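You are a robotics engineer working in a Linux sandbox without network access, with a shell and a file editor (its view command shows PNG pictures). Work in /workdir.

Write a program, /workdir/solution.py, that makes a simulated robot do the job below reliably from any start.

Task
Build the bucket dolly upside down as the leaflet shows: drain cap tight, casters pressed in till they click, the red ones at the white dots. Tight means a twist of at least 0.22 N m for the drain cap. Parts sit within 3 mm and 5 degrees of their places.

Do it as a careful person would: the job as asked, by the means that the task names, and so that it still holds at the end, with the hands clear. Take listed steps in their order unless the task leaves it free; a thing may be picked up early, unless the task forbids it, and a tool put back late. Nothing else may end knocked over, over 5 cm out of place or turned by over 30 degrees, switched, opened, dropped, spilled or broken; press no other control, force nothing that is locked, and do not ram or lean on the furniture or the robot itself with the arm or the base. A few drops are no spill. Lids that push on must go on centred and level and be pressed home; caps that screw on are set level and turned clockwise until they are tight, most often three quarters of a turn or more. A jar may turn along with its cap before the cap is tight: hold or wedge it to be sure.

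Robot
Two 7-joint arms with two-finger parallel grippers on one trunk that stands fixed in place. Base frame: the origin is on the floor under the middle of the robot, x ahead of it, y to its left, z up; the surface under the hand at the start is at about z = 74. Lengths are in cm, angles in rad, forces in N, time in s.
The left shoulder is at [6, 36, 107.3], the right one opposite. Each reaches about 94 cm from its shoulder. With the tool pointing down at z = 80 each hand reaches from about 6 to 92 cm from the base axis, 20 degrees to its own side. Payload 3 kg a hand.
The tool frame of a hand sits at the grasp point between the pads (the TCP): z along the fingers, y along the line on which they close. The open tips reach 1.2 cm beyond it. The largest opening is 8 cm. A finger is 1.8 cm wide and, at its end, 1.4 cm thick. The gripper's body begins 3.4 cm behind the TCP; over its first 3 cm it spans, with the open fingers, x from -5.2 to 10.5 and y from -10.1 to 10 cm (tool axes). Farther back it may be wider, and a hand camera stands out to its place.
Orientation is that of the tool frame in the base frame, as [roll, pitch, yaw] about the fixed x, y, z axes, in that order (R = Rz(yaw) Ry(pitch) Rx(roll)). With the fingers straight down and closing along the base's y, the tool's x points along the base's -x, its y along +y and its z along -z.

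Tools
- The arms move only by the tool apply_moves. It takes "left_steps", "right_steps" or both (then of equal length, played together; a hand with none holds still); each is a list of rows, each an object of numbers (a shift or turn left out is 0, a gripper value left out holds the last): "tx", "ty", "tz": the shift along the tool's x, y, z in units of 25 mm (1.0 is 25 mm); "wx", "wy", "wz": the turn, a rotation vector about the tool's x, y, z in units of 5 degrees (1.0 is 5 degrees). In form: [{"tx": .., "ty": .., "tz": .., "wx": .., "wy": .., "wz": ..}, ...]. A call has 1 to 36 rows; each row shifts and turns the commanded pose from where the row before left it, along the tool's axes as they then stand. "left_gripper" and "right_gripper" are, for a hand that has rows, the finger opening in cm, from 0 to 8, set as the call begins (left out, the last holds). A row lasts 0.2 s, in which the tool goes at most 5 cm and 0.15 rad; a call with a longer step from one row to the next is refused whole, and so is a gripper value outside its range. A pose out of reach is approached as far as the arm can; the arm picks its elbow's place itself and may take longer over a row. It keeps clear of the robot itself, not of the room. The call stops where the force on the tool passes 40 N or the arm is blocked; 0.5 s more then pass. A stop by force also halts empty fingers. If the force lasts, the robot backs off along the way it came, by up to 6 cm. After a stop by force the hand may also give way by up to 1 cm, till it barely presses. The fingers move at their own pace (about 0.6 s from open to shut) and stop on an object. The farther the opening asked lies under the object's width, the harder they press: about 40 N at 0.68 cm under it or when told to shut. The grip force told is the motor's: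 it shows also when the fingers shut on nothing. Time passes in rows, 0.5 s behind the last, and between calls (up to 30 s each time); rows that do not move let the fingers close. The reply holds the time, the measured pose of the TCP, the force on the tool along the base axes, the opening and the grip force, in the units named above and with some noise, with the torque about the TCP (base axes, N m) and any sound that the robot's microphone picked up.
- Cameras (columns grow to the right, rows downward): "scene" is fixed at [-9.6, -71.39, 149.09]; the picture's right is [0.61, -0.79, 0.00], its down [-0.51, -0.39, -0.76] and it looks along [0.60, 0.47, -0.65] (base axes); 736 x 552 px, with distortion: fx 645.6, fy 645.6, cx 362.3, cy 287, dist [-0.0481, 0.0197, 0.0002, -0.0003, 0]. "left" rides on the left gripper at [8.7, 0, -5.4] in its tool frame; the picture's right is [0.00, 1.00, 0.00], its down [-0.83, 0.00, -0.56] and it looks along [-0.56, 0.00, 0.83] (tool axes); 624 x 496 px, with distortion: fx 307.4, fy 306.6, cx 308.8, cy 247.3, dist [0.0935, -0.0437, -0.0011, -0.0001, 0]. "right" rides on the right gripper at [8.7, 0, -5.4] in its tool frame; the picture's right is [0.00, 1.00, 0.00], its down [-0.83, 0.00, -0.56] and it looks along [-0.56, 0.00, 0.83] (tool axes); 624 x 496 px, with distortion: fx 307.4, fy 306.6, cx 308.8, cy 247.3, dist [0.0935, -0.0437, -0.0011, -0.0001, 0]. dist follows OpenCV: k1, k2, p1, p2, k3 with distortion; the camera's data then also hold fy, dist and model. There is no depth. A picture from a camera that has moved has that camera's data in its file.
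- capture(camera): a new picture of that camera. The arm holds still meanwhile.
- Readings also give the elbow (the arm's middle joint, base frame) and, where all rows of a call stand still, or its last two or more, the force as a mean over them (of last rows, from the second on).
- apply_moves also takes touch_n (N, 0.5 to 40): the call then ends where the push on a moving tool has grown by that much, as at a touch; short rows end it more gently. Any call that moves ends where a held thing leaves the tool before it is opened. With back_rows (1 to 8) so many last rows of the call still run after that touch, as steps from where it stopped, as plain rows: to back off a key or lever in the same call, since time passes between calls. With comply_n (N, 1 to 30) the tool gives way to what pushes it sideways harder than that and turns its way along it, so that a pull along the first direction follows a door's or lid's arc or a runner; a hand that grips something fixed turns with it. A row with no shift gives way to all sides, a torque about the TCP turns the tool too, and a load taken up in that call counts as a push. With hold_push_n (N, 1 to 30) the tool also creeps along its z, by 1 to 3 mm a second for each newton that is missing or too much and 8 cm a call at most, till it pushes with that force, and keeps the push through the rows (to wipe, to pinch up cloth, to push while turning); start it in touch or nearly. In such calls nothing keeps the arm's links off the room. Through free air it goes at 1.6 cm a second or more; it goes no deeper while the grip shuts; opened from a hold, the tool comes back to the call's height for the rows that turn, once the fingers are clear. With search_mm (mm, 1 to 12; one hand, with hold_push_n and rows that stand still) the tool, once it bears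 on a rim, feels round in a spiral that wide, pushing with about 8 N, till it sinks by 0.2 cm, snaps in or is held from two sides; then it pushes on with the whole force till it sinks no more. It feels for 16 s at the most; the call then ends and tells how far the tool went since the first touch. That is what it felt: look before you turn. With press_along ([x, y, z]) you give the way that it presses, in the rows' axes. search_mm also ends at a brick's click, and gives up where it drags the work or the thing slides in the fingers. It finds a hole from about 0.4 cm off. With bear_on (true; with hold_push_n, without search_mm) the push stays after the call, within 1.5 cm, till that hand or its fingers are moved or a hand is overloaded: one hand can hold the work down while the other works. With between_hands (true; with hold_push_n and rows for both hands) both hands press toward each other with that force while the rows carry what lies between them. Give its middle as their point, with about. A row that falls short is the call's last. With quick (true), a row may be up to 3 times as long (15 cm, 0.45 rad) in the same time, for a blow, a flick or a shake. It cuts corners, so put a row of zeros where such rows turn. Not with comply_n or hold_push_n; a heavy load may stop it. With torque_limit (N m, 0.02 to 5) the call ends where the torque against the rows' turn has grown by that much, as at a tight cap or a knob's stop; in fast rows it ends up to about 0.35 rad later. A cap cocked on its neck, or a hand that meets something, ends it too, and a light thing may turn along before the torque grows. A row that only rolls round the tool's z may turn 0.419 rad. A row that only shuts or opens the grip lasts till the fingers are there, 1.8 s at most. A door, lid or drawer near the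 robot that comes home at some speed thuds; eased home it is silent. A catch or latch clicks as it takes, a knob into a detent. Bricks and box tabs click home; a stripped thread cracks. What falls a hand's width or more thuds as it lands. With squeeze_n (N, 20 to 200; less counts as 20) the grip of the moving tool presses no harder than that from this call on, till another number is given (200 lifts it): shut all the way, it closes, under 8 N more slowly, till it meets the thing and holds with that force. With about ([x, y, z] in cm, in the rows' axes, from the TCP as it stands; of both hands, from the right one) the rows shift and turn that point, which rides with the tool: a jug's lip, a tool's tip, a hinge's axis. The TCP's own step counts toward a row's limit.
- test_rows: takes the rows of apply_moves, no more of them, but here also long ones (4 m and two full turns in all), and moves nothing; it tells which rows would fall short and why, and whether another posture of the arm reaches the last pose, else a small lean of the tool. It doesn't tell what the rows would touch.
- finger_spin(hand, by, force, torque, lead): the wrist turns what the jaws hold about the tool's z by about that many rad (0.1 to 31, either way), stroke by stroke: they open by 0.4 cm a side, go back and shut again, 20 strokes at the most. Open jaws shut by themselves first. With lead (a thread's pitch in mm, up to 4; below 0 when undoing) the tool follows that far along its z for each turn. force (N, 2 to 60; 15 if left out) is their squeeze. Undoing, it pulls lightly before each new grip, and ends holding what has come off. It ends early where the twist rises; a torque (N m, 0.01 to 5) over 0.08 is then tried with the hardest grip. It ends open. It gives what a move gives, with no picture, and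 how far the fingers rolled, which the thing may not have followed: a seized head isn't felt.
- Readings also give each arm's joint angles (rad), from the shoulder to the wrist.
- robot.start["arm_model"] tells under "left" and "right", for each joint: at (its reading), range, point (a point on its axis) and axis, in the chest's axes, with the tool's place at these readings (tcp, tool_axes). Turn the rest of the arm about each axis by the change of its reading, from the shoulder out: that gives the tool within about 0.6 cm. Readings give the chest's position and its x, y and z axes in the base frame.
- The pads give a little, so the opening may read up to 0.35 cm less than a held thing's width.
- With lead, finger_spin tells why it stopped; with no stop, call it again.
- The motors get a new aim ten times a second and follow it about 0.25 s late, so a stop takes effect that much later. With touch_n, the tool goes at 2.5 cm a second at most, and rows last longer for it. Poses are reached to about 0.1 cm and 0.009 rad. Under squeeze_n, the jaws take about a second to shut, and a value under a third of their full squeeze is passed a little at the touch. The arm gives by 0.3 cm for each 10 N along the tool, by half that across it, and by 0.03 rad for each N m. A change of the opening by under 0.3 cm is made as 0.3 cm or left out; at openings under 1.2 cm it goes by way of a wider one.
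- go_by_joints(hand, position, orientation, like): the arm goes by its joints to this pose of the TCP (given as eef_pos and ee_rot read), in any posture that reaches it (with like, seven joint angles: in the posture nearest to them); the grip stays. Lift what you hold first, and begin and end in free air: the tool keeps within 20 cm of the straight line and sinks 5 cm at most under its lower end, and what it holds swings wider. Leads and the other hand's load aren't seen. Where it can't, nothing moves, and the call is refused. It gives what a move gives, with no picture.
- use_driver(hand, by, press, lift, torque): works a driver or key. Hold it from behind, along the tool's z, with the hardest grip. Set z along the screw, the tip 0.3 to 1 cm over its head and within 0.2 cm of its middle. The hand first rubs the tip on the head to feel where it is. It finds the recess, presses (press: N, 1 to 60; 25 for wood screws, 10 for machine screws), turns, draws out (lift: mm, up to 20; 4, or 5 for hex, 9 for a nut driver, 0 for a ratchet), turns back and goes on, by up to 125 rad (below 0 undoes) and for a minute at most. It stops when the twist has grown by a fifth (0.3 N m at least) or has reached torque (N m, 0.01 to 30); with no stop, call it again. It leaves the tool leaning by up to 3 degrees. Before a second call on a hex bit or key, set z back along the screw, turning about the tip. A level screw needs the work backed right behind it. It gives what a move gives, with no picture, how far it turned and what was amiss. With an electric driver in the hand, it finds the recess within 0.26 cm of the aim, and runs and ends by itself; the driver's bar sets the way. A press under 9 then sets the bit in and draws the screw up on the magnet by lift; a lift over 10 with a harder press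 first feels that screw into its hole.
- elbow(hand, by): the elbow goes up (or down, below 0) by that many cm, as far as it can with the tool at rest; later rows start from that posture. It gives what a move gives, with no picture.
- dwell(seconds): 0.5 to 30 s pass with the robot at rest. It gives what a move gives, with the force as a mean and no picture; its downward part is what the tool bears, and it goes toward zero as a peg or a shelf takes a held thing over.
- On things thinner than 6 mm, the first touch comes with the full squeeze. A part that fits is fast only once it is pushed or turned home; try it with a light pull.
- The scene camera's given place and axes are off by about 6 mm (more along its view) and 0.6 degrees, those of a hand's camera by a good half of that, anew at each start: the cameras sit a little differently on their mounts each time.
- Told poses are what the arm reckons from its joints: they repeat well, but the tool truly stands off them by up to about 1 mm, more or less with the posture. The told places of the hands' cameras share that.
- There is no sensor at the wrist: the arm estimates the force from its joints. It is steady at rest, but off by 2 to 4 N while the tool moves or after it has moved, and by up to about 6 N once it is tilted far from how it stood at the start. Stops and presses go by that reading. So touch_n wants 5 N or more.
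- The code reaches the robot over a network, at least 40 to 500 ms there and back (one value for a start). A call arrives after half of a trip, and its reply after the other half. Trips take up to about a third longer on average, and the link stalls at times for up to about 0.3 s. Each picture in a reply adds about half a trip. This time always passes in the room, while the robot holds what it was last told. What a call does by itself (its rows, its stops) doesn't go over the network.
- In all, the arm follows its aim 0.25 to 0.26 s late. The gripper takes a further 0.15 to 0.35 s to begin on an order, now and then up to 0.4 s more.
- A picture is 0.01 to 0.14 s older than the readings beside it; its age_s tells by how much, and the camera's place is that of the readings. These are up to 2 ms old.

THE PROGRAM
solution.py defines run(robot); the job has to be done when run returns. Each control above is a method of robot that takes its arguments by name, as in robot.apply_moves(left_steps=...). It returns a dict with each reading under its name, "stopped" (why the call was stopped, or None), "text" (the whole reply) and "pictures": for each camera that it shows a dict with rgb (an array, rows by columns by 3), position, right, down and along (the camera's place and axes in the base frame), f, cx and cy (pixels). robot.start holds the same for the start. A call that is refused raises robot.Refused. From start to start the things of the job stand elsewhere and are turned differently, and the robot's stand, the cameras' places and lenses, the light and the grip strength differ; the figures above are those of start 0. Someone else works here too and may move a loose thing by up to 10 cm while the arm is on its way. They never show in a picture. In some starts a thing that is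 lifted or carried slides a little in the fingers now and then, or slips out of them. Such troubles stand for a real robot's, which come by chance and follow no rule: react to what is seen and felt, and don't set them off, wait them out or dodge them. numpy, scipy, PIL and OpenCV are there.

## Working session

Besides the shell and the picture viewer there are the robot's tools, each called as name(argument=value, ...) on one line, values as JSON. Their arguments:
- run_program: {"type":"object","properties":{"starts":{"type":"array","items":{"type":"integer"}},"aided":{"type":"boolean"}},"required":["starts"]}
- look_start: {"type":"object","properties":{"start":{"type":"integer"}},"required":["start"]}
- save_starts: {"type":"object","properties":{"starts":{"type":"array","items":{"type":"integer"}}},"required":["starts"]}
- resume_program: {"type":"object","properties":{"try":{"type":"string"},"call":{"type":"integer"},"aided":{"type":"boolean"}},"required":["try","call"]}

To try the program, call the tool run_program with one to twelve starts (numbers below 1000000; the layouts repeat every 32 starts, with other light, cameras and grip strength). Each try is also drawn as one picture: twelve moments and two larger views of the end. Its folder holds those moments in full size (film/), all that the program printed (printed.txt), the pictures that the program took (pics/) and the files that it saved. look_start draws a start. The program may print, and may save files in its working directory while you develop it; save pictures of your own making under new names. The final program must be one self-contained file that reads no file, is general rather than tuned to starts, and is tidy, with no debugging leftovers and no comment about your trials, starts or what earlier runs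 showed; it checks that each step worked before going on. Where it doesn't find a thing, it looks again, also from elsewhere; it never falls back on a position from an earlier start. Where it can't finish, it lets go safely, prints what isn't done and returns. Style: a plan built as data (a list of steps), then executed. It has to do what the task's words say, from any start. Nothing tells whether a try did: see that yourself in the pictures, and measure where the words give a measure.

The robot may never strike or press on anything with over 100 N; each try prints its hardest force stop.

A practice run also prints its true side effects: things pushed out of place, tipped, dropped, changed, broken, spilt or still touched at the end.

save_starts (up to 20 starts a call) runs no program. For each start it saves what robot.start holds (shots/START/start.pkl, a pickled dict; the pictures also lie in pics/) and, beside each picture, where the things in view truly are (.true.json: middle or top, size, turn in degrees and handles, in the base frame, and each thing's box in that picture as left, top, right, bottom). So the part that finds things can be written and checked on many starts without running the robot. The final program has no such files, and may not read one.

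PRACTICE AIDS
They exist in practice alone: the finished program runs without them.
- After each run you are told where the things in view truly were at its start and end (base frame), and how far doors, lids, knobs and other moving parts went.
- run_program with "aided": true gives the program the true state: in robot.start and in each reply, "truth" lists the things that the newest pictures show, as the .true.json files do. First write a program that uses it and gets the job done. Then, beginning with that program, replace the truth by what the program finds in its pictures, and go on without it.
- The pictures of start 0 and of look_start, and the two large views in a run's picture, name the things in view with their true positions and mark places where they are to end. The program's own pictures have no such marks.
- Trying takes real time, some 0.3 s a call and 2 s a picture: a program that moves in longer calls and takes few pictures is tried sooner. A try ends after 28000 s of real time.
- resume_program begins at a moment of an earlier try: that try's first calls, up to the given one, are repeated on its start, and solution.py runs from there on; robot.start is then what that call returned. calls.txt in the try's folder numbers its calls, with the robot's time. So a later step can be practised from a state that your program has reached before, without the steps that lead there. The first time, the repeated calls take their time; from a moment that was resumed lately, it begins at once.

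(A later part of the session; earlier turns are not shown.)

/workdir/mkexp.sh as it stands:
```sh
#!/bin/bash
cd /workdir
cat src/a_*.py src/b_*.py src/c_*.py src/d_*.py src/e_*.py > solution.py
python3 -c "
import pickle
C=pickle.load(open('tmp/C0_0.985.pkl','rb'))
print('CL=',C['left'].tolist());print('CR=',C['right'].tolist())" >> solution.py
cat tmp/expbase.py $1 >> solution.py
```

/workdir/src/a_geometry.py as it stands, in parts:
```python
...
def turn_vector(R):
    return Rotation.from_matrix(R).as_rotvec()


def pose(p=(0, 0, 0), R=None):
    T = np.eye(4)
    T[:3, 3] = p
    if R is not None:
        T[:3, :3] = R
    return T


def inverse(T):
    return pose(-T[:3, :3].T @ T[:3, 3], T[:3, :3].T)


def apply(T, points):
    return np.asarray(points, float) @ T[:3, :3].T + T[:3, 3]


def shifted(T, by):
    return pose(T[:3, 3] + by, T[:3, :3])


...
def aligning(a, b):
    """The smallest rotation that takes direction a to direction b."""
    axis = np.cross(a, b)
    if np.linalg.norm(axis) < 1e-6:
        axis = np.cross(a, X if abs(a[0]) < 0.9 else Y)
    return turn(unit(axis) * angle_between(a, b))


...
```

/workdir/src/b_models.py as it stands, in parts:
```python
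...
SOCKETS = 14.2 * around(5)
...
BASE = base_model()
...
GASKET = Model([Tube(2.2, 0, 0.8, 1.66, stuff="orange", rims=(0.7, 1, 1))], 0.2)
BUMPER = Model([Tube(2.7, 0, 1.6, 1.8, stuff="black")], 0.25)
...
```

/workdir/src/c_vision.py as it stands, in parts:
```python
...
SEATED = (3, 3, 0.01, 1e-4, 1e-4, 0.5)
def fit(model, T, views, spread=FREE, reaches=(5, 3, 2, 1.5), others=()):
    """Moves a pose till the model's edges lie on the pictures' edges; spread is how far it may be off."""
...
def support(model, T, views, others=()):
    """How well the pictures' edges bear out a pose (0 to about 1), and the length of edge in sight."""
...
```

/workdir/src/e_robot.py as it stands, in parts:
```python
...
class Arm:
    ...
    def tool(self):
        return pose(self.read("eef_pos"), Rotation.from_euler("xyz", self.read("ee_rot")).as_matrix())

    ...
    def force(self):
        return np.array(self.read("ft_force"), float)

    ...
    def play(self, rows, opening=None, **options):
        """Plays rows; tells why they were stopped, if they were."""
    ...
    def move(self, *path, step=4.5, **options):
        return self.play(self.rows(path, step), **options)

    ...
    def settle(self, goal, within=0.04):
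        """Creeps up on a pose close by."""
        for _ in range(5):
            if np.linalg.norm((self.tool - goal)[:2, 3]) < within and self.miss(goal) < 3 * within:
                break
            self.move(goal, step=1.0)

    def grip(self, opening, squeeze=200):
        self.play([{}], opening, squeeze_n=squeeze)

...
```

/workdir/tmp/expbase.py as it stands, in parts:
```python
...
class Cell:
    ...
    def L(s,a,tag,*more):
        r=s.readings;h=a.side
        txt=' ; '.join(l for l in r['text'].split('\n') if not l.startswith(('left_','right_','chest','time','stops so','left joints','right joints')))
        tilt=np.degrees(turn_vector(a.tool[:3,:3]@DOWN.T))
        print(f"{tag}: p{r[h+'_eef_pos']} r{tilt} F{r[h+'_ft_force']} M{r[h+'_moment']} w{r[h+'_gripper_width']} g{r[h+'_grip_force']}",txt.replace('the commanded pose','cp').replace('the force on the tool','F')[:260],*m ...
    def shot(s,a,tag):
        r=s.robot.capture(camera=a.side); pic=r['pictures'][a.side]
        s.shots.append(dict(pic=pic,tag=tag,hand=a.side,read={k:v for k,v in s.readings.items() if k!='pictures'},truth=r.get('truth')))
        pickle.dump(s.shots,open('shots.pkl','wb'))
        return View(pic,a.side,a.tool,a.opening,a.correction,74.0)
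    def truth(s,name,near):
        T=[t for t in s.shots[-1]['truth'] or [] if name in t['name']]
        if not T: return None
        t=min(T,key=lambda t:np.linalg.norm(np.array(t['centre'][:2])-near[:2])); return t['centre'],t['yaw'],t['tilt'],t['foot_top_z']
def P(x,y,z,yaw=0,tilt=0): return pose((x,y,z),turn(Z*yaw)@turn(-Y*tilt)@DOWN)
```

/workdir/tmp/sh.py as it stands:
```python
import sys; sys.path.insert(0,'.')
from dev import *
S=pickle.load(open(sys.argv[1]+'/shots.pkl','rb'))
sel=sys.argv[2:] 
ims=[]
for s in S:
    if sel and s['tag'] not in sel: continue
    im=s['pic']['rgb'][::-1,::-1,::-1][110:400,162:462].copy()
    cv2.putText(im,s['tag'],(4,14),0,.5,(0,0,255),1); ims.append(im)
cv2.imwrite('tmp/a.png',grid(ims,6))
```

View /workdir/tmp/a.png

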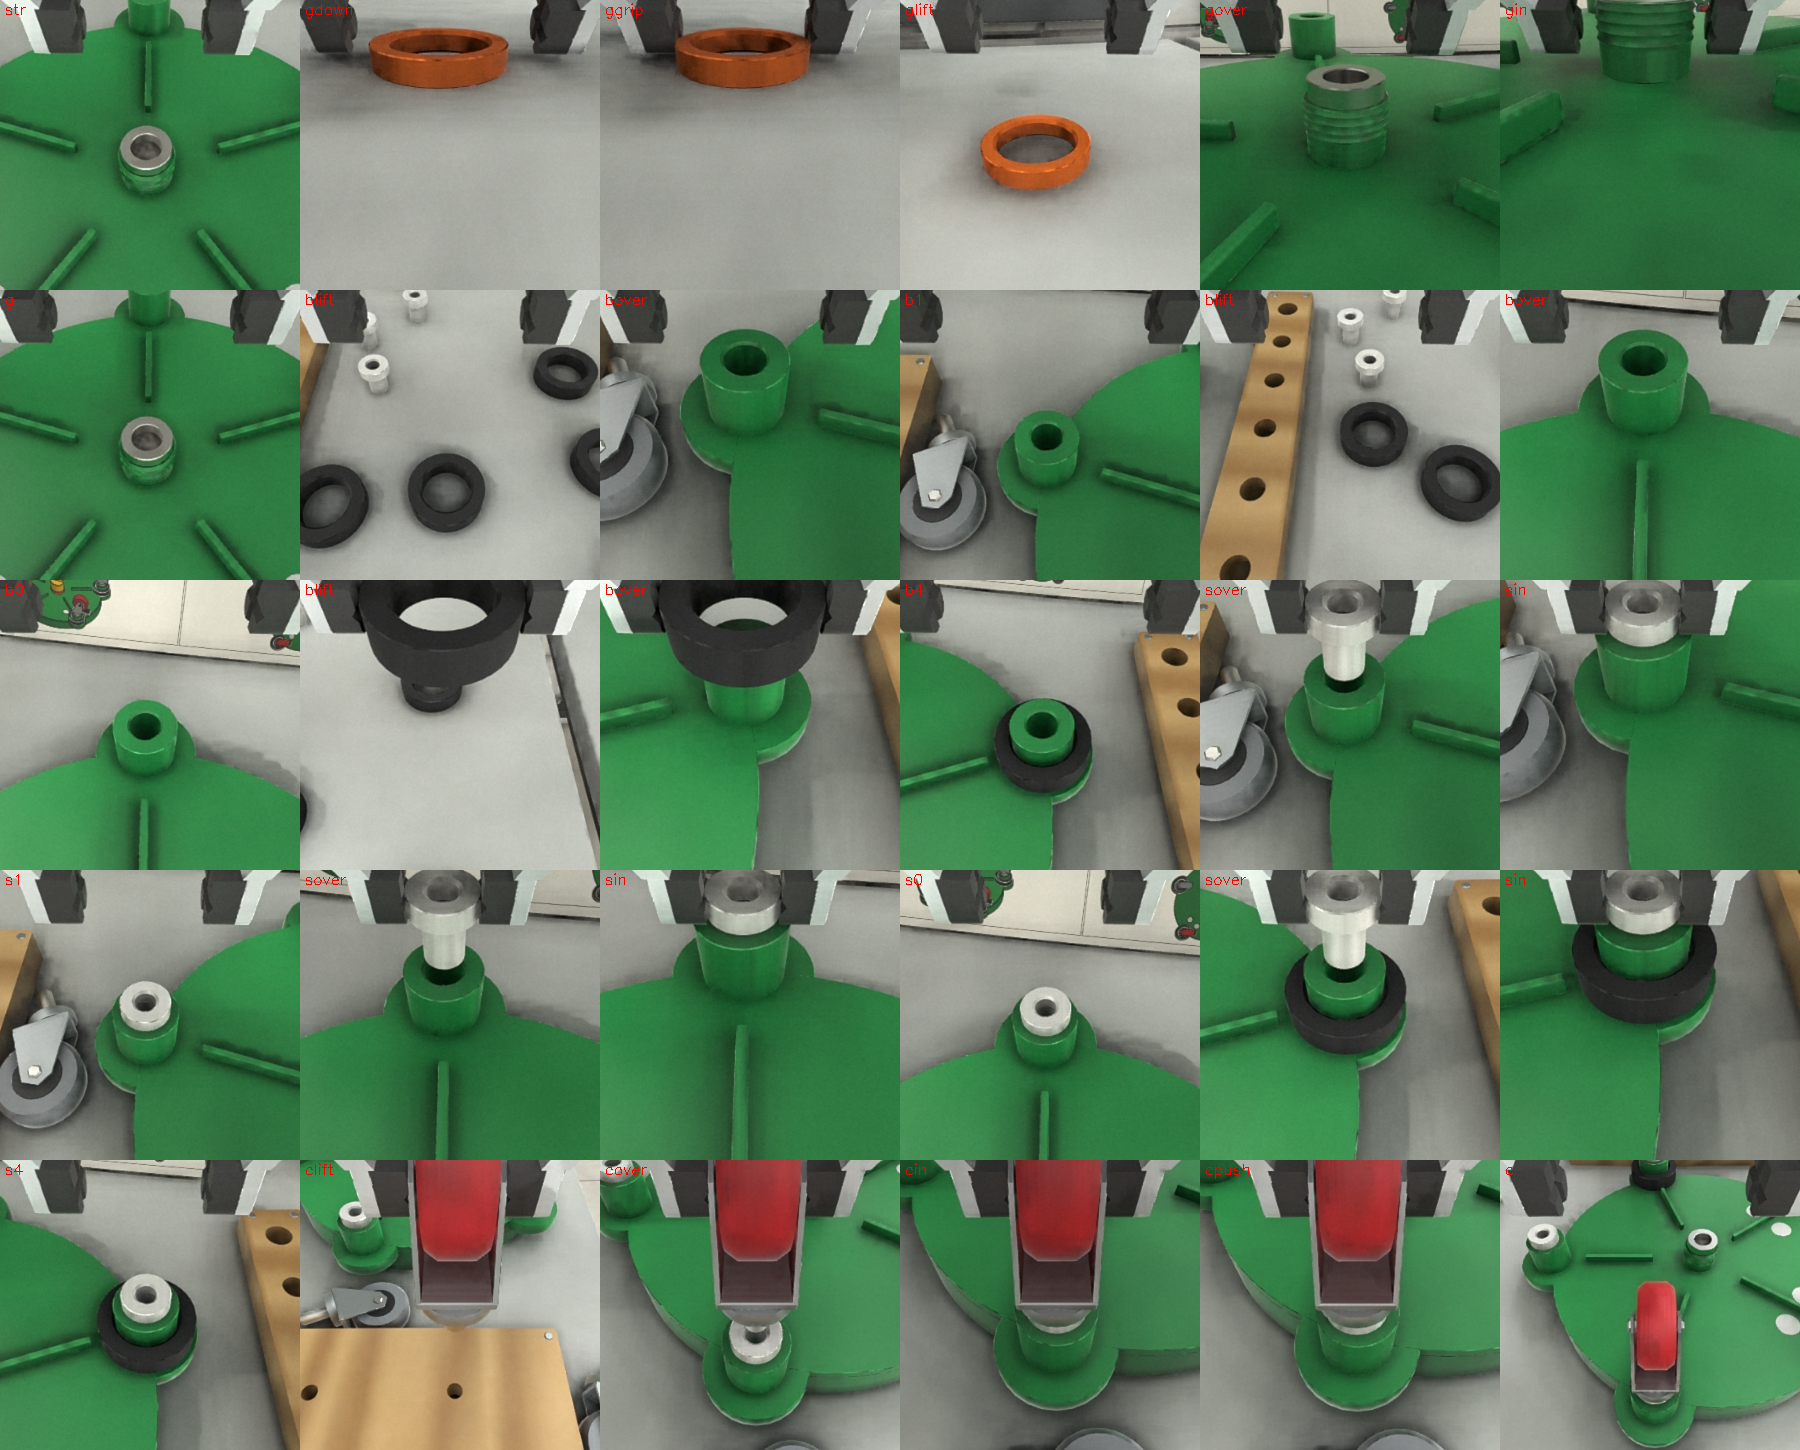

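```bash
cd /workdir; tail -22 runs/008_start0/calls.txt | cut -c1-250; python3 -c "
import pickle
S=pickle.load(open('runs/008_start0/shots.pkl','rb'))
print(S[-2]['read']['text']); print(S[-2]['read'].keys())
import sys; sys.path.insert(0,'.')
from dev import *
for s in S:
    print(s['tag'],[t['centre'] for t in s['truth'] if 'bumper' in t['name'] and abs(t['centre'][1]+42)<2.5],end=' ')
"
```

```text
138 207.6 s apply_moves
139 207.8 s capture
140 209.8 s apply_moves
141 210.6 s apply_moves
142 211.5 s apply_moves
143 212.3 s apply_moves
144 213.2 s apply_moves
145 214.1 s apply_moves
146 214.2 s capture
147 219.7 s apply_moves
148 219.8 s capture
149 221.8 s apply_moves
150 223.7 s apply_moves
151 225.6 s apply_moves
152 227.4 s apply_moves
153 229.2 s apply_moves
154 231.1 s apply_moves
155 231.3 s capture
156 232.5 s apply_moves
157 233.9 s apply_moves
158 235.2 s apply_moves
159 235.4 s capture
time: 231.1
left_eef_pos: [62.36, 1.06, 85.28]
left_ee_rot: [-3.14, -0.009, 1.573]
left_ft_force: [-6.6, 4.1, 29.5]
left_mean force: [-6.53, 4.18, 28.06]
left_moment: [0.29, 0.44, 0.24]
left_gripper_width: 2.76
left_grip_force: 39.2
left_joint angles: [0.417, 0.634, 0.154, 1.751, -0.14, 0.773, -0.927]
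left_elbow: [28.59, 24.61, 128.0]
right_eef_pos: [54.97, -45.03, 100.07]
right_ee_rot: [3.14, -0.002, 3.138]
right_ft_force: [-2.1, -0.1, 0.6]
right_mean force: [-1.97, 0.01, 0.56]
right_moment: [0.06, -0.14, 0.02]
right_gripper_width: 4.0
right_grip_force: 0.0
right_joint angles: [-0.052, -0.056, -0.129, 2.33, -0.007, 0.871, -0.175]
right_elbow: [12.29, -37.39, 139.29]
left joints allow a turn about the tool's z of: [3.142, -3.491]
chest position: [-0.08, 0.02, 107.32]
chest axes: [[1.0, 0.0, 0.0008], [0.0, 1.0, -0.0001], [-0.0008, 0.0001, 1.0]]
stops so far: 1, the hardest at 40 N
dict_keys(['stopped', 'text', 'time', 'left_eef_pos', 'left_ee_rot', 'left_ft_force', 'left_mean force', 'left_moment', 'left_gripper_width', 'left_grip_force', 'left_joint angles', 'left_elbow', 'right_eef_pos', 'right_ee_rot', 'right_ft_force', 'right_mean force', 'right_moment', 'right_gripper_width', 'right_grip_force', 'right_joint angles', 'right_elbow', "left joints allow a turn about the tool's z of", 'chest position', 'chest axes', 'stops so far', 'truth'])
str [[51.7, -40.8, 74.8]] gdown [[51.7, -40.8, 74.8]] ggrip [[51.7, -40.8, 74.8]] glift [[51.7, -40.8, 74.8]] gover [[51.7, -40.8, 74.8]] gin [[51.7, -40.8, 74.8]] g [[51.7, -40.8, 74.8]] blift [[51.7, -40.8, 74.8]] bover [[51.7, -40.8, 74.8]] b1 [[51.7, -40.8, 74.8]] blift [[56.8, -42.9, 74.8]] bover [[56.8, -42.9, 74.8]] b0 [[56.8, -42.9, 74.8]] blift [[56.8, -42.9, 74.8]] bover [[56.8, -42.9, 74.8]] b4 [[56.8, -42.9, 74.8]] sover [[56.8, -42.9, 74.8]] sin [[56.8, -42.9, 74.8]] s1 [[56.8, -42.9, 74.8]] sover [[56.8, -42.9, 74.8]] sin [[56.8, -42.9, 74.8]] s0 [[56.8, -42.9, 74.8]] sover [[56.8, -42.9, 74.8]] sin [[56.8, -42.9, 74.8]] s4 [[56.8, -42.9, 74.8]] clift [[56.8, -42.9, 74.8]] cover [[56.8, -42.9, 74.8]] cin [[56.8, -42.9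, 74.8]] cpush [[56.8, -42.9, 74.8]] c [[56.8, -42.9, 74.8]] 
```

```bash
cd /workdir; cat > tmp/exp3.py <<'EOF'
def run(robot):
    c=Cell(robot);a=c.left;L=lambda t,*m:c.L(a,t,*m)
    s=np.array([62.3,2.6])
    L('start')
    T=a.tool;T[2,3]+=.1;a.move(T);L('unload')
    for i in range(12):
        a.play([dict(tz=.05),{},{}]);L('push')
        if c.readings['stopped']:break
    c.shot(a,'cpush');L('c',c.truth('braked',s))
    for i in range(4):
        a.play([dict(tz=-.2),{},{}]);L('pull')
    c.shot(a,'cpull');L('c',c.truth('braked',s),c.truth('sleeve',s))
EOF
./mkexp.sh tmp/exp3.py
```

```text
(no output)
```

resume_program(try="008_start0", call=154, aided=true)

```text
start 0: the program ran to its end; ended at 245 s after 13 calls; force stops 2, the hardest at 41 N; side effects: dolly caster3 is still touched; picture: runs/009_start0/film.png
truly, at the start (base frame, cm): rubber bumper middle [64.4, -59.9, 74.8], turned 141.0 degrees; caster sleeve middle [63.2, -42.7, 75.5], turned 51.0 degrees; rubber bumper middle [52.6, -49.1, 74.8], turned 168.0 degrees; caster sleeve middle [73.4, -45.6, 75.5], turned 144.0 degrees; rubber bumper middle [51.7, -40.8, 74.8], turned -10.0 degrees; caster sleeve middle [43.5, -42.9, 75.5], turned -46.0 degrees; rubber bumper middle [44.9, -61.7, 74.8], turned -59.0 degrees; caster sleeve middle [39.9, -27.3, 75.5], turned 163.0 degrees; rubber bumper middle [55.0, -61.4, 74.8], turned -62.0 degrees; caster sleeve middle [69.1, -41.0, 75.5], turned 92.0 degrees; drain strainer middle [59.2, -49.3, 75.2], turned 113.0 degrees; drain gasket middle [86.5, -53.2, 74.4], turned -100.0 degrees; plain caster middle [42.5, 18.0, 75.5], turned 151.0 degrees; plain caster middle [45.5, 33.2, 75.5], turned -65.0 degrees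; braked caster middle [54.0, 14.9, 78.8], turned -90.0 degrees; braked caster middle [71.1, 21.8, 78.8], turned 140.0 degrees
truly, at the end (base frame, cm): rubber bumper middle [64.4, -59.9, 74.8], turned 141.0 degrees; caster sleeve middle [62.5, 2.7, 79.5], turned 52.0 degrees; rubber bumper middle [52.6, -49.1, 74.8], turned 168.0 degrees; caster sleeve middle [62.4, -24.4, 79.5], turned 143.0 degrees; rubber bumper middle [56.8, -42.9, 74.8], turned -10.0 degrees; caster sleeve middle [43.5, -42.9, 75.5], turned -46.0 degrees; rubber bumper middle [44.9, -61.7, 74.8], turned -59.0 degrees; caster sleeve middle [39.9, -27.3, 75.5], turned 163.0 degrees; rubber bumper middle [62.4, -24.4, 78.2], turned -64.0 degrees; caster sleeve middle [72.3, -10.8, 79.5], turned 69.0 degrees; drain strainer middle [58.0, -10.9, 79.2], turned 109.0 degrees; drain gasket middle [87.0, -52.6, 74.4], turned -90.0 degrees; plain caster middle [42.5, 18.0, 75.5], turned 151.0 degrees; braked caster middle [62.5, 1.0, 84.9], turned -90.0 degrees; braked caster middle [71.1, 21.8, 78.8], turned 140.0 degrees; plain caster middle [62.3, 9.4, 75.5], turned 114.0 degrees
```

```bash
cd /workdir; cat runs/009_start0/log.txt
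```

```text
start: p[62.35, 1.04, 85.3] r[  0.33   0.48 -89.93] F[-6.6, 4.1, 29.5] M[0.29, 0.44, 0.24] w2.76 g40.0 
unload: p[62.4, 1.04, 85.31] r[  0.02   0.34 -89.82] F[-6.5, 3.6, 28.1] M[0.36, 0.34, 0.22] w2.76 g40.1 
push: p[62.43, 1.03, 85.29] r[  0.06   0.39 -89.7 ] F[-7.1, 4.1, 29.7] M[0.35, 0.36, 0.24] w2.76 g39.7 
push: p[62.43, 0.99, 85.27] r[  0.02   0.43 -89.82] F[-7.6, 4.1, 31.1] M[0.38, 0.44, 0.19] w2.76 g40.3 
push: p[62.42, 0.98, 85.26] r[  0.11   0.25 -89.82] F[-6.5, 3.4, 32.9] M[0.34, 0.35, 0.2] w2.76 g40.1 
push: p[62.4, 0.97, 85.25] r[  0.11   0.25 -89.82] F[-7.1, 3.7, 34.7] M[0.35, 0.36, 0.21] w2.76 g40.2 
push: p[62.4, 0.97, 85.25] r[  0.02   0.16 -89.82] F[-7.7, 4.2, 36.6] M[0.32, 0.44, 0.21] w2.76 g40.0 
push: p[62.53, 0.97, 85.3] r[ -0.03   0.39 -89.7 ] F[-1.5, 0.9, 5.4] M[0.0, 0.02, 0.21] w2.76 g40.4 stopped in row 3 (left hand): F passed its limit at 41 N (the readings are from after the stop); cp is now the measured one
c: p[62.53, 0.97, 85.3] r[ -0.03   0.39 -89.7 ] F[-1.5, 0.9, 5.4] M[0.0, 0.02, 0.21] w2.76 g40.4 stopped in row 3 (left hand): F passed its limit at 41 N (the readings are from after the stop); cp is now the measured one ([62.5, 1.0, 83.0], -90.0, 2, [78.4, 87.6])
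pull: p[62.49, 0.97, 85.65] r[ -0.07   0.25 -89.7 ] F[0.0, 0.4, -2.3] M[0.09, 0.07, 0.17] w2.76 g39.9 
pull: p[62.51, 0.96, 86.17] r[ -0.07   0.25 -89.7 ] F[0.1, 0.4, -1.9] M[0.09, -0.03, 0.1] w2.76 g40.4 
pull: p[62.52, 0.98, 86.64] r[ -0.07   0.25 -89.7 ] F[0.7, -0.2, -1.7] M[0.17, 0.06, 0.03] w2.76 g39.8 
pull: p[62.51, 0.97, 87.15] r[ -0.07   0.25 -89.82] F[0.7, -0.8, -2.4] M[0.13, 0.06, 0.06] w2.76 g39.6 
c: p[62.51, 0.97, 87.15] r[ -0.07   0.25 -89.82] F[0.7, -0.8, -2.4] M[0.13, 0.06, 0.06] w2.76 g39.6  ([62.5, 1.0, 84.9], -90.0, 2, [80.3, 89.5]) ([62.5, 2.7, 79.5], 52.0, 0, [78.0, 81.0])
```

```bash
cd /workdir; python3 -c "
import pickle,numpy as np
np.set_printoptions(precision=2,suppress=True)
for n,T,r in pickle.load(open('tmp/known0.pkl','rb')):
    if 'cap' in n or 'caster' in n: print(n,T[:3,3],np.degrees(np.arctan2(T[1,0],T[0,0])),T[:3,2],r)
"
cat > tmp/exp4.py <<'EOF'
def run(robot):
    c=Cell(robot);a=c.right;L=lambda t,*m:c.L(a,t,*m)
    c.left.move(P(55,35,100))
    B=[pose((58,-11,74))]
    def base(tag):
        v=c.shot(a,tag);B[0]=fit(BASE,B[0],[v],SEATED,(8,5,3,2,1.5));L(tag,B[0][:3,3],np.degrees(turn_vector(B[0][:3,:3])))
    def down(z,tag):
        T=a.tool;T[2,3]=z;a.move(T,step=.15,touch_n=7);L(tag)
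    def up(z):
        T=a.tool;T[2,3]=z;a.move(T)
    def over(p,z,yaw=0,t=0):
        a.move(P(p[0],p[1],90,yaw,t),P(p[0],p[1],z,yaw,t));a.settle(P(p[0],p[1],z,yaw,t))
    # strainer
    a.move(P(59.2,-49.3,85),P(59.2,-49.3,76.7),opening=4.5);a.grip(0,25);up(90)
    over([58,-11],82.8);down(80.5,'str in');a.grip(4);up(88);base('str')
    # gasket
    up(92);g=np.array([86.5,-53.2]);t=.22
    a.move(P(*g,92,-.2,t),P(*g,78,-.2,t),opening=6);a.move(P(*g,75.45,-.2,t),step=.3,touch_n=8);L('gdown')
    a.grip(4.0);L('ggrip');up(80);c.shot(a,'glift');L('glift',c.truth('gasket',g))
    up(90);over(B[0][:3,3],82.4,-.2,t)
    c.shot(a,'gover');L('gover',c.truth('gasket',g));down(79.2,'gin');c.shot(a,'gin');a.grip(6);up(88);a.move(P(58,-11,88));base('g');L('g',c.truth('gasket',g))
    # bumpers
    for k,p,w in((1,(52.6,-49.1),5.1),(2,(44.9,-61.7),5.0),(3,(55,-61.4),4.9)):
        up(90);a.move(P(*p,90),P(*p,78),opening=7);a.move(P(*p,75.6),step=1);a.grip(w);L('bgrip');up(90);L('blift')
        s=apply(B[0],SOCKETS[k]);over(s,82.6);down(79.3,'bin');a.grip(7);up(88);base('b%d'%k);L('b',c.truth('bumper',s))
    # sleeves
    for k,p,e in((1,(63.2,-42.7),0),(2,(69.1,-41),0),(3,(73.4,-45.6),0)):
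        up(90);a.move(P(*p,90),P(*p,80),opening=4.5);a.move(P(*p,77.3),step=1);a.grip(0,40);up(90)
        s=apply(B[0],SOCKETS[k]);over(s+[e,0,0],84)
        a.play([{}]*15,hold_push_n=10);L('spush');a.grip(4);up(88);base('s%d'%k);L('s',c.truth('sleeve',s))
    up(95);a.move(P(55,-45,100))
    a=c.left
    y=-np.pi/2
    a.move(P(54,15,96,y),P(54,15,84,y),opening=6);a.move(P(54,15,81.1,y),step=1);a.grip(0);up(93)
    for k in (1,2):
        s=apply(B[0],SOCKETS[k]);t=s+[0,-1.5,0]
        a.move(P(t[0],t[1],93,y),P(t[0],t[1],88.3,y));a.settle(P(t[0],t[1],88.3,y))
        down(85,'cin');c.shot(a,'cin')
        for f in(8,15,22,30):
            a.play([{}]*6,hold_push_n=f);L('cpush%d'%f)
        c.shot(a,'cpush');L('c',c.truth('braked',s))
        for i in range(4): a.play([dict(tz=-.15),{},{}]);L('pull')
        if a.force[2]<-6: break
        up(93)
    a.grip(6);up(95);base('c');L('c',c.truth('braked',s))
EOF
./mkexp.sh tmp/exp4.py
```

```text
caster rack [58.67 19.94 74.03] 0.012738440554519816 [-0. -0.  1.] 0.8055152865905354
drain cap [ 81.5  -42.89  73.59] 64.07001659323286 [-0.  0.  1.] 0.806573275754998
red caster [53.59 16.3  73.82] -90.3379363787953 [0.04 0.02 1.  ] 0.5720534771512116
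red caster [72.51 20.06 74.86] 139.4864053050585 [-0.17  0.16  0.97] 0.5469896960699107
grey caster [40.66 32.26 75.86] -64.2129452404082 [ 0.9   0.43 -0.05] 0.6029139698672632
grey caster [66.54  9.98 75.7 ] 113.67570672786745 [-0.92 -0.4  -0.02] 0.5827439348833259
grey caster [41.16 13.5  75.71] 151.08385811383678 [ 0.48  0.87 -0.03] 0.5818844370570551
```

run_program(starts=[0], aided=true)

```text
start 0: the program ran to its end; ended at 230 s after 139 calls; force stops 0; side effects: none; picture: runs/010_start0/film.png
truly, at the start (base frame, cm): rubber bumper middle [64.4, -59.9, 74.8], turned 141.0 degrees; caster sleeve middle [63.2, -42.7, 75.5], turned 51.0 degrees; rubber bumper middle [52.6, -49.1, 74.8], turned 168.0 degrees; caster sleeve middle [73.4, -45.6, 75.5], turned 144.0 degrees; rubber bumper middle [51.7, -40.8, 74.8], turned -10.0 degrees; caster sleeve middle [43.5, -42.9, 75.5], turned -46.0 degrees; rubber bumper middle [44.9, -61.7, 74.8], turned -59.0 degrees; caster sleeve middle [39.9, -27.3, 75.5], turned 163.0 degrees; rubber bumper middle [55.0, -61.4, 74.8], turned -62.0 degrees; caster sleeve middle [69.1, -41.0, 75.5], turned 92.0 degrees; drain strainer middle [59.2, -49.3, 75.2], turned 113.0 degrees; drain gasket middle [86.5, -53.2, 74.4], turned -100.0 degrees; plain caster middle [42.5, 18.0, 75.5], turned 151.0 degrees; plain caster middle [45.5, 33.2, 75.5], turned -65.0 degrees; braked caster middle [54.0, 14.9, 78.8], turned -90.0 degrees; braked caster middle [71.1, 21.8, 78.8], turned 140.0 degrees
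truly, at the end (base frame, cm):
```

```bash
cd /workdir; cat runs/010_start0/log.txt
```

```text
str in: p[58.0, -11.01, 80.85] r[0.02 0.   0.02] F[-0.5, -1.7, 1.2] M[0.2, -0.09, 0.06] w2.54 g22.6 stopped in row 16 (right hand): F changed by as much as was asked; cp now lies on the row's line, as far along as the tool got
str: p[57.89, -10.99, 87.96] r[0.02 0.   0.02] F[0.6, -1.4, -1.8] M[0.18, 0.05, -0.05] w4.03 g0.1  [ 58.01 -11.04  73.99] [-0.    0.   -0.09]
gdown: p[86.51, -53.21, 75.57] r[ -1.67 -12.81 -11.49] F[-0.1, -1.5, 0.4] M[0.18, 0.05, 0.17] w6.04 g0.0 
ggrip: p[86.51, -53.21, 75.58] r[ -1.67 -12.81 -11.49] F[-0.3, -1.4, 0.6] M[0.18, 0.02, 0.18] w4.03 g0.6 
glift: p[86.53, -53.21, 79.99] r[ -1.48 -12.66 -11.47] F[-2.2, -0.3, 0.8] M[0.21, -0.19, 0.05] w4.0 g0.0  ([86.1, -49.5, 74.4], 109.0, 180, [74.0, 74.8])
gover: p[58.05, -11.04, 82.41] r[ -1.1  -12.58 -11.77] F[-0.1, -1.2, -0.3] M[0.13, -0.03, -0.03] w4.0 g0.1  None
gin: p[58.06, -11.07, 79.24] r[ -1.08 -12.58 -11.6 ] F[-1.1, 1.2, 1.2] M[-0.08, -0.1, 0.09] w4.0 g0.2 
g: p[57.97, -10.94, 88.11] r[ 0.03  0.52 -0.03] F[-0.7, -1.3, 1.1] M[0.07, -0.07, -0.02] w6.01 g0.0  [ 58.01 -11.08  73.99] [-0.    0.   -0.13]
g: p[57.97, -10.94, 88.11] r[ 0.03  0.52 -0.03] F[-0.7, -1.3, 1.1] M[0.07, -0.07, -0.02] w6.01 g0.0  None
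bgrip: p[52.62, -49.0, 75.55] r[ 0.09 -0.34  0.02] F[-0.4, -2.5, 2.1] M[0.28, -0.08, 0.1] w5.15 g2.0 
blift: p[52.64, -49.0, 89.98] r[ 0.09 -0.34  0.02] F[-0.2, 0.8, -1.2] M[0.07, 0.01, -0.13] w5.15 g2.0 
bin: p[62.48, 2.42, 79.43] r[ 0.32 -0.11 -0.09] F[0.8, 2.2, 3.6] M[-0.13, -0.2, 0.12] w5.24 g6.6 
b1: p[62.39, 2.38, 87.86] r[-0.02  0.11 -0.02] F[-0.3, -0.4, 1.4] M[0.01, 0.02, 0.04] w6.94 g0.0  [ 57.94 -11.22  73.99] [ 0.    0.   -0.35]
b: p[62.39, 2.38, 87.86] r[-0.02  0.11 -0.02] F[-0.3, -0.4, 1.4] M[0.01, 0.02, 0.04] w6.94 g0.0  None
bgrip: p[44.96, -61.59, 75.53] r[0.02 0.   0.21] F[-3.2, 0.1, 1.1] M[0.04, -0.29, 0.14] w5.08 g4.9 
blift: p[44.85, -61.63, 90.03] r[ 0.02 -0.11  0.09] F[-0.6, 0.9, 0.4] M[-0.01, 0.02, -0.08] w5.08 g4.8 
bin: p[46.52, -2.84, 80.67] r[ 0.02 -0.   -0.09] F[-1.5, -0.8, 1.5] M[0.21, -0.12, 0.14] w5.36 g19.0 stopped in row 15 (right hand): F changed by as much as was asked; cp now lies on the row's line, as far along as the tool got
b2: p[46.42, -2.81, 87.99] r[ 0.02 -0.   -0.09] F[-2.3, 0.3, 0.1] M[-0.02, -0.23, -0.05] w7.04 g0.1  [ 57.91 -11.24  73.98] [ 0.    0.   -0.34]
b: p[46.42, -2.81, 87.99] r[ 0.02 -0.   -0.09] F[-2.3, 0.3, 0.1] M[-0.02, -0.23, -0.05] w7.04 g0.1  None
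bgrip: p[54.99, -61.34, 75.57] r[ 0.32  0.11 -0.02] F[-1.2, 1.3, 0.0] M[-0.03, -0.14, 0.14] w4.93 g18.4 
blift: p[54.97, -61.34, 76.48] r[ 0.32  0.23 -0.02] F[-1.5, -0.2, 0.5] M[0.1, -0.15, -0.01] w4.9 g0.5 stopped in row 1 (right hand): the held thing left the tool; cp is now the measured one
bin: p[46.41, -19.59, 79.87] r[ 0.09 -0.11  0.32] F[-1.1, -1.1, 0.7] M[0.25, -0.2, -0.11] w5.27 g20.9 stopped in row 21 (right hand): F changed by as much as was asked; cp now lies on the row's line, as far along as the tool got
b3: p[46.36, -19.52, 87.96] r[ 0.09 -0.11  0.32] F[-0.9, -0.9, -1.4] M[0.14, -0.13, -0.06] w6.97 g0.1  [ 57.91 -11.33  73.97] [-0.    0.   -0.36]
b: p[46.36, -19.52, 87.96] r[ 0.09 -0.11  0.32] F[-0.9, -0.9, -1.4] M[0.14, -0.13, -0.06] w6.97 g0.1  None
spush: p[62.41, 2.21, 81.44] r[ 0.03 -0.   -0.03] F[-4.7, -1.6, 10.9] M[-0.02, -0.12, 0.12] w2.39 g40.2 
s1: p[62.34, 2.16, 87.61] r[ 0.03  0.11 -0.03] F[-2.7, 0.1, -1.6] M[0.03, -0.29, -0.03] w4.0 g0.0  [ 57.92 -11.25  73.97] [-0.    0.   -0.48]
s: p[62.34, 2.16, 87.61] r[ 0.03  0.11 -0.03] F[-2.7, 0.1, -1.6] M[0.03, -0.29, -0.03] w4.0 g0.0  None
spush: p[46.5, -2.8, 81.6] r[-0.09 -0.23 -0.09] F[-1.4, 0.4, 2.4] M[0.1, -0.24, 0.06] w2.39 g40.4 
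s2: p[46.5, -2.84, 87.96] r[ 0.02 -0.29 -0.21] F[0.1, -1.4, 1.1] M[0.22, 0.0, -0.14] w4.0 g0.0  [ 57.92 -11.28  73.97] [ 0.    0.   -0.56]
s: p[46.5, -2.84, 87.96] r[ 0.02 -0.29 -0.21] F[0.1, -1.4, 1.1] M[0.22, 0.0, -0.14] w4.0 g0.0  None
spush: p[46.37, -19.43, 81.43] r[0.03 0.   0.03] F[-0.1, 0.9, 9.7] M[-0.06, 0.15, 0.07] w2.33 g40.0 
s3: p[46.29, -19.52, 87.71] r[0.09 0.06 0.03] F[-1.6, -0.5, 1.4] M[0.17, -0.1, 0.0] w4.0 g0.1  [ 57.89 -11.31  73.96] [ 0.    0.   -0.68]
s: p[46.29, -19.52, 87.71] r[0.09 0.06 0.03] F[-1.6, -0.5, 1.4] M[0.17, -0.1, 0.0] w4.0 g0.1  None
cin: p[62.37, 0.62, 85.38] r[  0.07  -0.07 -90.22] F[0.6, 1.3, 1.8] M[-0.02, 0.16, 0.07] w2.76 g40.1 stopped in row 22 (left hand): F changed by as much as was asked; cp now lies on the row's line, as far along as the tool got
cpush8: p[62.37, 0.62, 85.38] r[  0.16   0.02 -90.22] F[-0.5, 2.4, 7.6] M[-0.02, 0.25, 0.12] w2.76 g40.1 
cpush15: p[62.4, 0.62, 85.37] r[  0.02   0.16 -90.22] F[-1.5, 2.7, 14.4] M[0.09, 0.25, 0.13] w2.76 g40.2 
cpush22: p[62.47, 0.55, 85.34] r[  0.02   0.16 -90.1 ] F[-4.6, 4.2, 20.9] M[0.17, 0.39, 0.17] w2.76 g40.2 
cpush30: p[62.52, 0.37, 85.28] r[ -0.11  -0.07 -90.22] F[-4.5, 2.5, 28.5] M[0.1, 0.46, 0.13] w2.76 g40.2 
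c: p[62.52, 0.37, 85.28] r[ -0.11  -0.07 -90.22] F[-4.5, 2.5, 28.5] M[0.1, 0.46, 0.13] w2.76 g40.2  None
pull: p[62.53, 0.37, 85.29] r[  0.07  -0.52 -90.33] F[0.8, -0.6, 19.9] M[-0.2, 0.17, 0.12] w2.76 g39.8 
pull: p[62.55, 0.38, 85.29] r[ -0.06  -0.39 -90.27] F[0.0, -0.8, 15.1] M[-0.28, 0.18, 0.11] w2.76 g40.2 
pull: p[62.47, 0.45, 85.3] r[ -0.02  -0.34 -90.27] F[2.4, -0.4, 8.3] M[-0.25, 0.07, 0.08] w2.76 g40.0 
pull: p[62.41, 0.58, 85.31] r[ -0.15  -0.12 -90.27] F[2.5, -1.0, 1.9] M[-0.18, 0.07, 0.08] w2.76 g40.2 
cin: p[46.48, -4.34, 85.58] r[ -0.02  -0.16 -90.1 ] F[0.5, -0.2, 3.0] M[0.22, 0.18, 0.04] w2.76 g40.6 stopped in row 20 (left hand): F changed by as much as was asked; cp now lies on the row's line, as far along as the tool got
cpush8: p[46.48, -4.34, 85.56] r[ -0.06  -0.21 -90.1 ] F[-0.5, 0.9, 7.0] M[0.19, 0.22, 0.05] w2.76 g40.1 
cpush15: p[46.48, -4.34, 85.39] r[  0.3  -0.3 -90.1] F[-4.0, 3.2, 13.6] M[0.29, -0.03, 0.09] w2.76 g39.6 
cpush22: p[46.49, -4.39, 85.33] r[  0.25   0.11 -89.99] F[-5.1, 4.4, 20.2] M[0.41, 0.14, 0.14] w2.76 g40.0 
cpush30: p[46.59, -4.49, 85.29] r[ -0.29  -0.61 -90.1 ] F[-3.8, 4.1, 26.9] M[0.01, 0.35, 0.13] w2.76 g40.1 heard: snap
c: p[46.59, -4.49, 85.29] r[ -0.29  -0.61 -90.1 ] F[-3.8, 4.1, 26.9] M[0.01, 0.35, 0.13] w2.76 g40.1 heard: snap None
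pull: p[46.59, -4.46, 85.31] r[ -0.51  -0.84 -90.1 ] F[-2.2, 1.3, 20.9] M[0.05, 0.13, 0.03] w2.76 g40.2 
pull: p[46.59, -4.46, 85.31] r[ -0.51  -0.84 -90.1 ] F[0.0, -0.9, 12.3] M[-0.1, 0.07, 0.09] w2.76 g39.4 
pull: p[46.59, -4.39, 85.32] r[ -0.29  -0.61 -89.99] F[2.3, -2.5, 4.1] M[-0.22, 0.14, 0.06] w2.76 g40.2 
pull: p[46.52, -4.32, 85.33] r[ -0.15  -0.3  -89.99] F[1.3, -1.1, -3.5] M[-0.21, 0.17, 0.12] w2.76 g39.8 
c: p[46.55, -4.35, 94.97] r[ -0.16  -0.02 -90.1 ] F[1.4, 0.3, -0.2] M[0.02, 0.31, -0.07] w6.01 g0.1  [ 58.06 -11.27  73.96] [ 0.    0.   -0.68]
c: p[46.55, -4.35, 94.97] r[ -0.16  -0.02 -90.1 ] F[1.4, 0.3, -0.2] M[0.02, 0.31, -0.07] w6.01 g0.1  None
```

```bash
cd /workdir
python3 tmp/sh.py runs/010_start0; python3 -c "
import pickle
S=pickle.load(open('runs/010_start0/shots.pkl','rb'))
for s in S: print(s['tag'],len(s['truth'] or []),end='; ')
"
```

```text
str 16; glift 16; gover 0; gin 0; g 0; b1 0; b2 0; b3 0; s1 0; s2 0; s3 0; cin 0; cpush 0; cin 0; cpush 0; c 0; 
```

View /workdir/tmp/a.png

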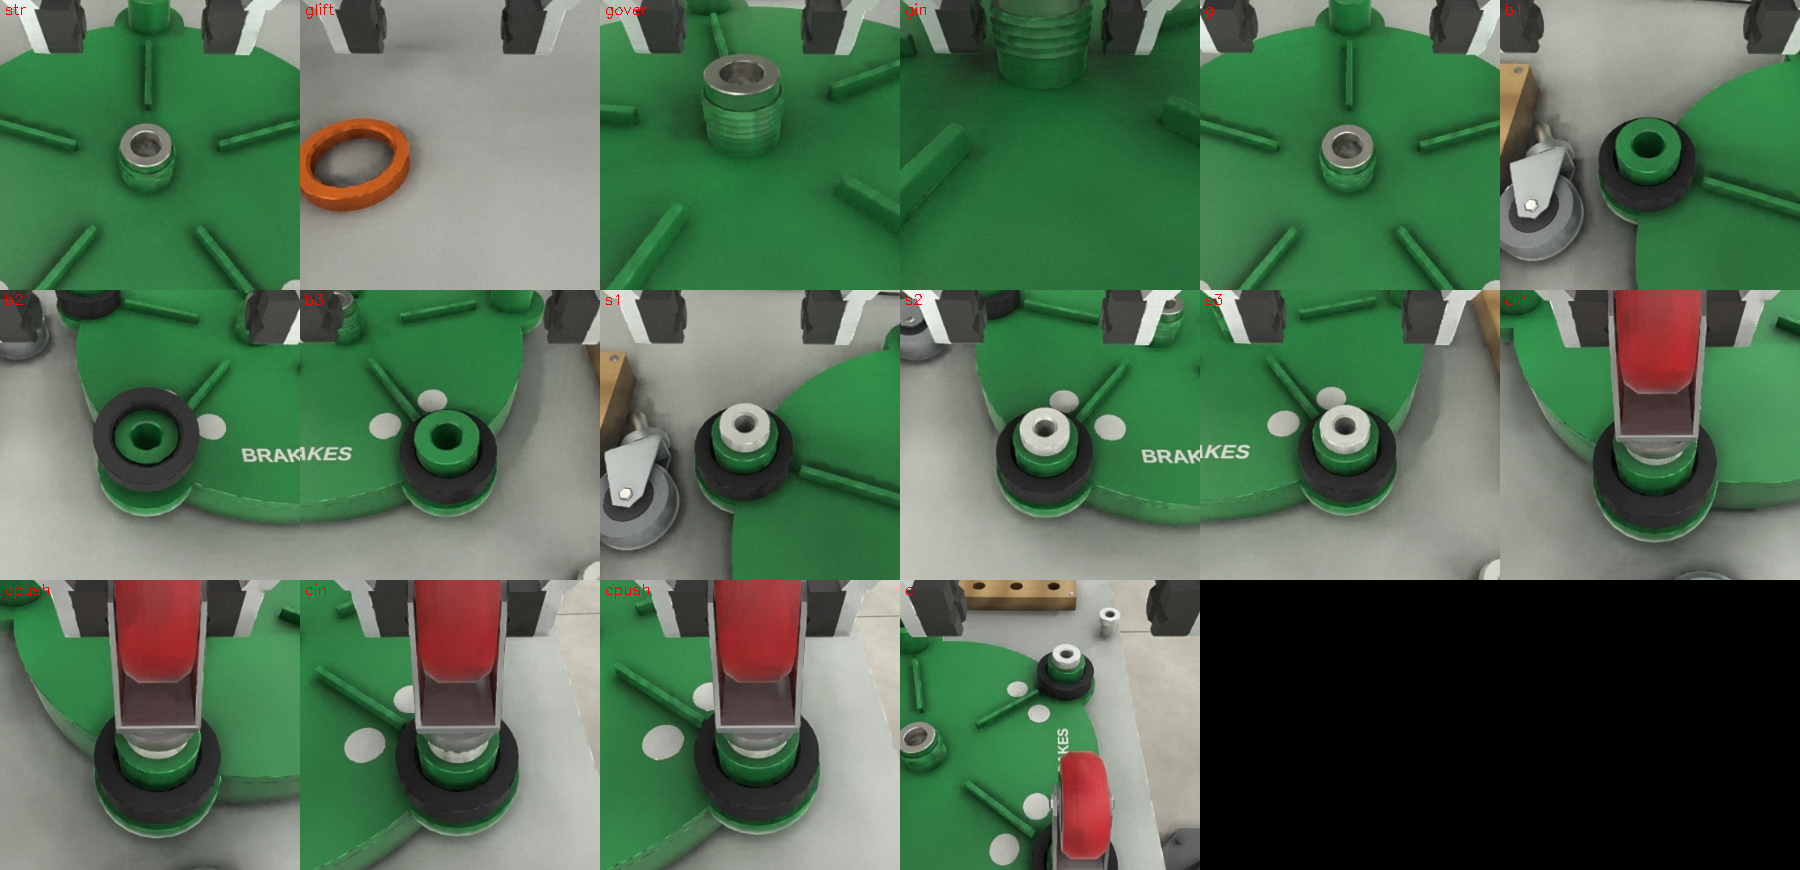

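```bash
cd /workdir; cat > tmp/exp5.py <<'EOF'
def run(robot):
    c=Cell(robot);a=c.right;L=lambda t,*m:c.L(a,t,*m)
    c.left.move(P(55,35,100))
    B=[pose((58,-11,74))]
    def base(tag):
        v=c.shot(a,tag);B[0]=fit(BASE,B[0],[v],SEATED,(8,5,3,2,1.5));L(tag,B[0][:3,3],np.degrees(turn_vector(B[0][:3,:3])))
    def down(z,tag):
        T=a.tool;T[2,3]=z;a.move(T,step=.15,touch_n=7);L(tag)
    def up(z):
        T=a.tool;T[2,3]=z;a.move(T)
    def over(p,z,yaw=0,t=0):
        a.move(P(p[0],p[1],90,yaw,t),P(p[0],p[1],z,yaw,t));a.settle(P(p[0],p[1],z,yaw,t))
    def inhand(m,T,tag):
        v=c.shot(a,tag);T=fit(m,T,[v],(.3,.3,.3,.1,.1,.1),(6,4,2,1.5));H=inverse(a.tool)@T;L(tag,'H',H[:3,3],H[:3,2],support(m,T,[v]));return H
    def goal(H,p):
        T=a.tool@H;R=aligning(T[:3,2],Z)@T[:3,:3]
        return pose(p,R)@inverse(H)
    a.move(P(59.2,-49.3,85),P(59.2,-49.3,76.7),opening=4.5);a.grip(0,25);up(90)
    over([58,-11],82.8);down(80.5,'str in');a.grip(4);up(88);base('str')
    # gasket by its wall
    up(92);g=np.array([86.5,-53.2,74]);t=.22;yaw=-.2
    G=P(*g[:2],75.55,yaw,t);G[:3,3]+=G[:3,1]*1.8-.15*np.array([np.cos(yaw),np.sin(yaw),0])
    a.move(shifted(G,15*Z),shifted(G,2*Z),opening=2.0);a.move(G,step=.3,touch_n=8);L('gdown');c.shot(a,'gdown')
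    a.grip(0,40);L('ggrip');H=inverse(a.tool)@pose(g);up(82);H=inhand(GASKET,a.tool@H,'glift');up(90)
    T=goal(H,B[0][:3,3]+7*Z);a.move(shifted(T,7*Z),T);a.settle(T);H=inhand(GASKET,a.tool@H,'gover');down(80.5,'gin');c.shot(a,'gin')
    a.grip(2.2);c.shot(a,'gopen');up(88);a.move(P(58,-11,88));base('g');L('g',c.truth('gasket',g))
    a.move(P(*B[0][:2,3],82.5),opening=3.5);down(79,'tamp');up(88);base('g');L('g',c.truth('gasket',g))
    # bumpers by the wall
    for k,p,z in((1,(52.6,-49.1),75.8),(2,(44.9,-61.7),76.0)):
        G=P(p[0],p[1]-2.15,z)
        up(90);a.move(shifted(G,14*Z),shifted(G,2*Z),opening=2.4);a.move(G,step=.3,touch_n=8);a.grip(0,40);L('bgrip')
        H=inverse(a.tool)@pose((*p,74));up(82);H=inhand(BUMPER,a.tool@H,'blift');up(90)
        s=apply(B[0],SOCKETS[k]);T=goal(H,s+6.7*Z);a.move(shifted(T,7*Z),T);a.settle(T);down(80.5,'bin');c.shot(a,'bin');a.grip(2.6);up(88);base('b%d'%k);L('b',c.truth('bumper',s))
    # cap
    up(92);p=(81.5,-42.9);y=1.5
    a.move(P(*p,92),P(*p,80),opening=6);a.move(P(*p,76.6),step=.5);a.grip(0,40);L('cgrip');c.shot(a,'cgrip');up(90)
    over(B[0][:3,3],84,y);c.shot(a,'cover');L('over',c.readings["right joints allow a turn about the tool's z of"])
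    a.play([{}]*15,hold_push_n=8);L('con');c.shot(a,'con')
    for i in range(8):
        st=a.play([dict(wz=1)]*6+[{}]*2,hold_push_n=8,torque_limit=.4);L('turn')
        if st: break
    base('turned')
EOF
./mkexp.sh tmp/exp5.py
```

```text
(no output)
```

run_program(starts=[0], aided=true)

```text
start 0: the program ran to its end; ended at 142 s after 93 calls; force stops 0; side effects: dolly cap is still touched; picture: runs/011_start0/film.png
truly, at the start (base frame, cm): rubber bumper middle [64.4, -59.9, 74.8], turned 141.0 degrees; caster sleeve middle [63.2, -42.7, 75.5], turned 51.0 degrees; rubber bumper middle [52.6, -49.1, 74.8], turned 168.0 degrees; caster sleeve middle [73.4, -45.6, 75.5], turned 144.0 degrees; rubber bumper middle [51.7, -40.8, 74.8], turned -10.0 degrees; caster sleeve middle [43.5, -42.9, 75.5], turned -46.0 degrees; rubber bumper middle [44.9, -61.7, 74.8], turned -59.0 degrees; caster sleeve middle [39.9, -27.3, 75.5], turned 163.0 degrees; rubber bumper middle [55.0, -61.4, 74.8], turned -62.0 degrees; caster sleeve middle [69.1, -41.0, 75.5], turned 92.0 degrees; drain strainer middle [59.2, -49.3, 75.2], turned 113.0 degrees; drain gasket middle [86.5, -53.2, 74.4], turned -100.0 degrees; plain caster middle [42.5, 18.0, 75.5], turned 151.0 degrees; plain caster middle [45.5, 33.2, 75.5], turned -65.0 degrees; braked caster middle [54.0, 14.9, 78.8], turned -90.0 degrees; braked caster middle [71.1, 21.8, 78.8], turned 140.0 degrees
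truly, at the end (base frame, cm): rubber bumper middle [64.4, -59.9, 74.8], turned 141.0 degrees; caster sleeve middle [63.2, -42.7, 75.5], turned 51.0 degrees; caster sleeve middle [73.4, -45.6, 75.5], turned 144.0 degrees; rubber bumper middle [51.7, -40.8, 74.8], turned -10.0 degrees; caster sleeve middle [43.5, -42.9, 75.5], turned -46.0 degrees; rubber bumper middle [46.4, -2.4, 78.2], turned -58.0 degrees; caster sleeve middle [39.9, -27.3, 75.5], turned 163.0 degrees; rubber bumper middle [55.0, -61.4, 74.8], turned -62.0 degrees; caster sleeve middle [69.1, -41.0, 75.5], turned 92.0 degrees; drain gasket middle [57.7, -10.8, 77.8], turned -84.0 degrees; plain caster middle [42.5, 18.0, 75.5], turned 151.0 degrees; plain caster middle [45.5, 33.2, 75.5], turned -65.0 degrees; braked caster middle [54.0, 14.9, 78.8], turned -90.0 degrees; braked caster middle [71.1, 21.8, 78.8], turned 140.0 degrees; plain caster middle [62.3, 9.4, 75.5], turned 114.0 degrees; drain cap middle [57.8, -10.9, 80.7], turned 108.0 degrees
```

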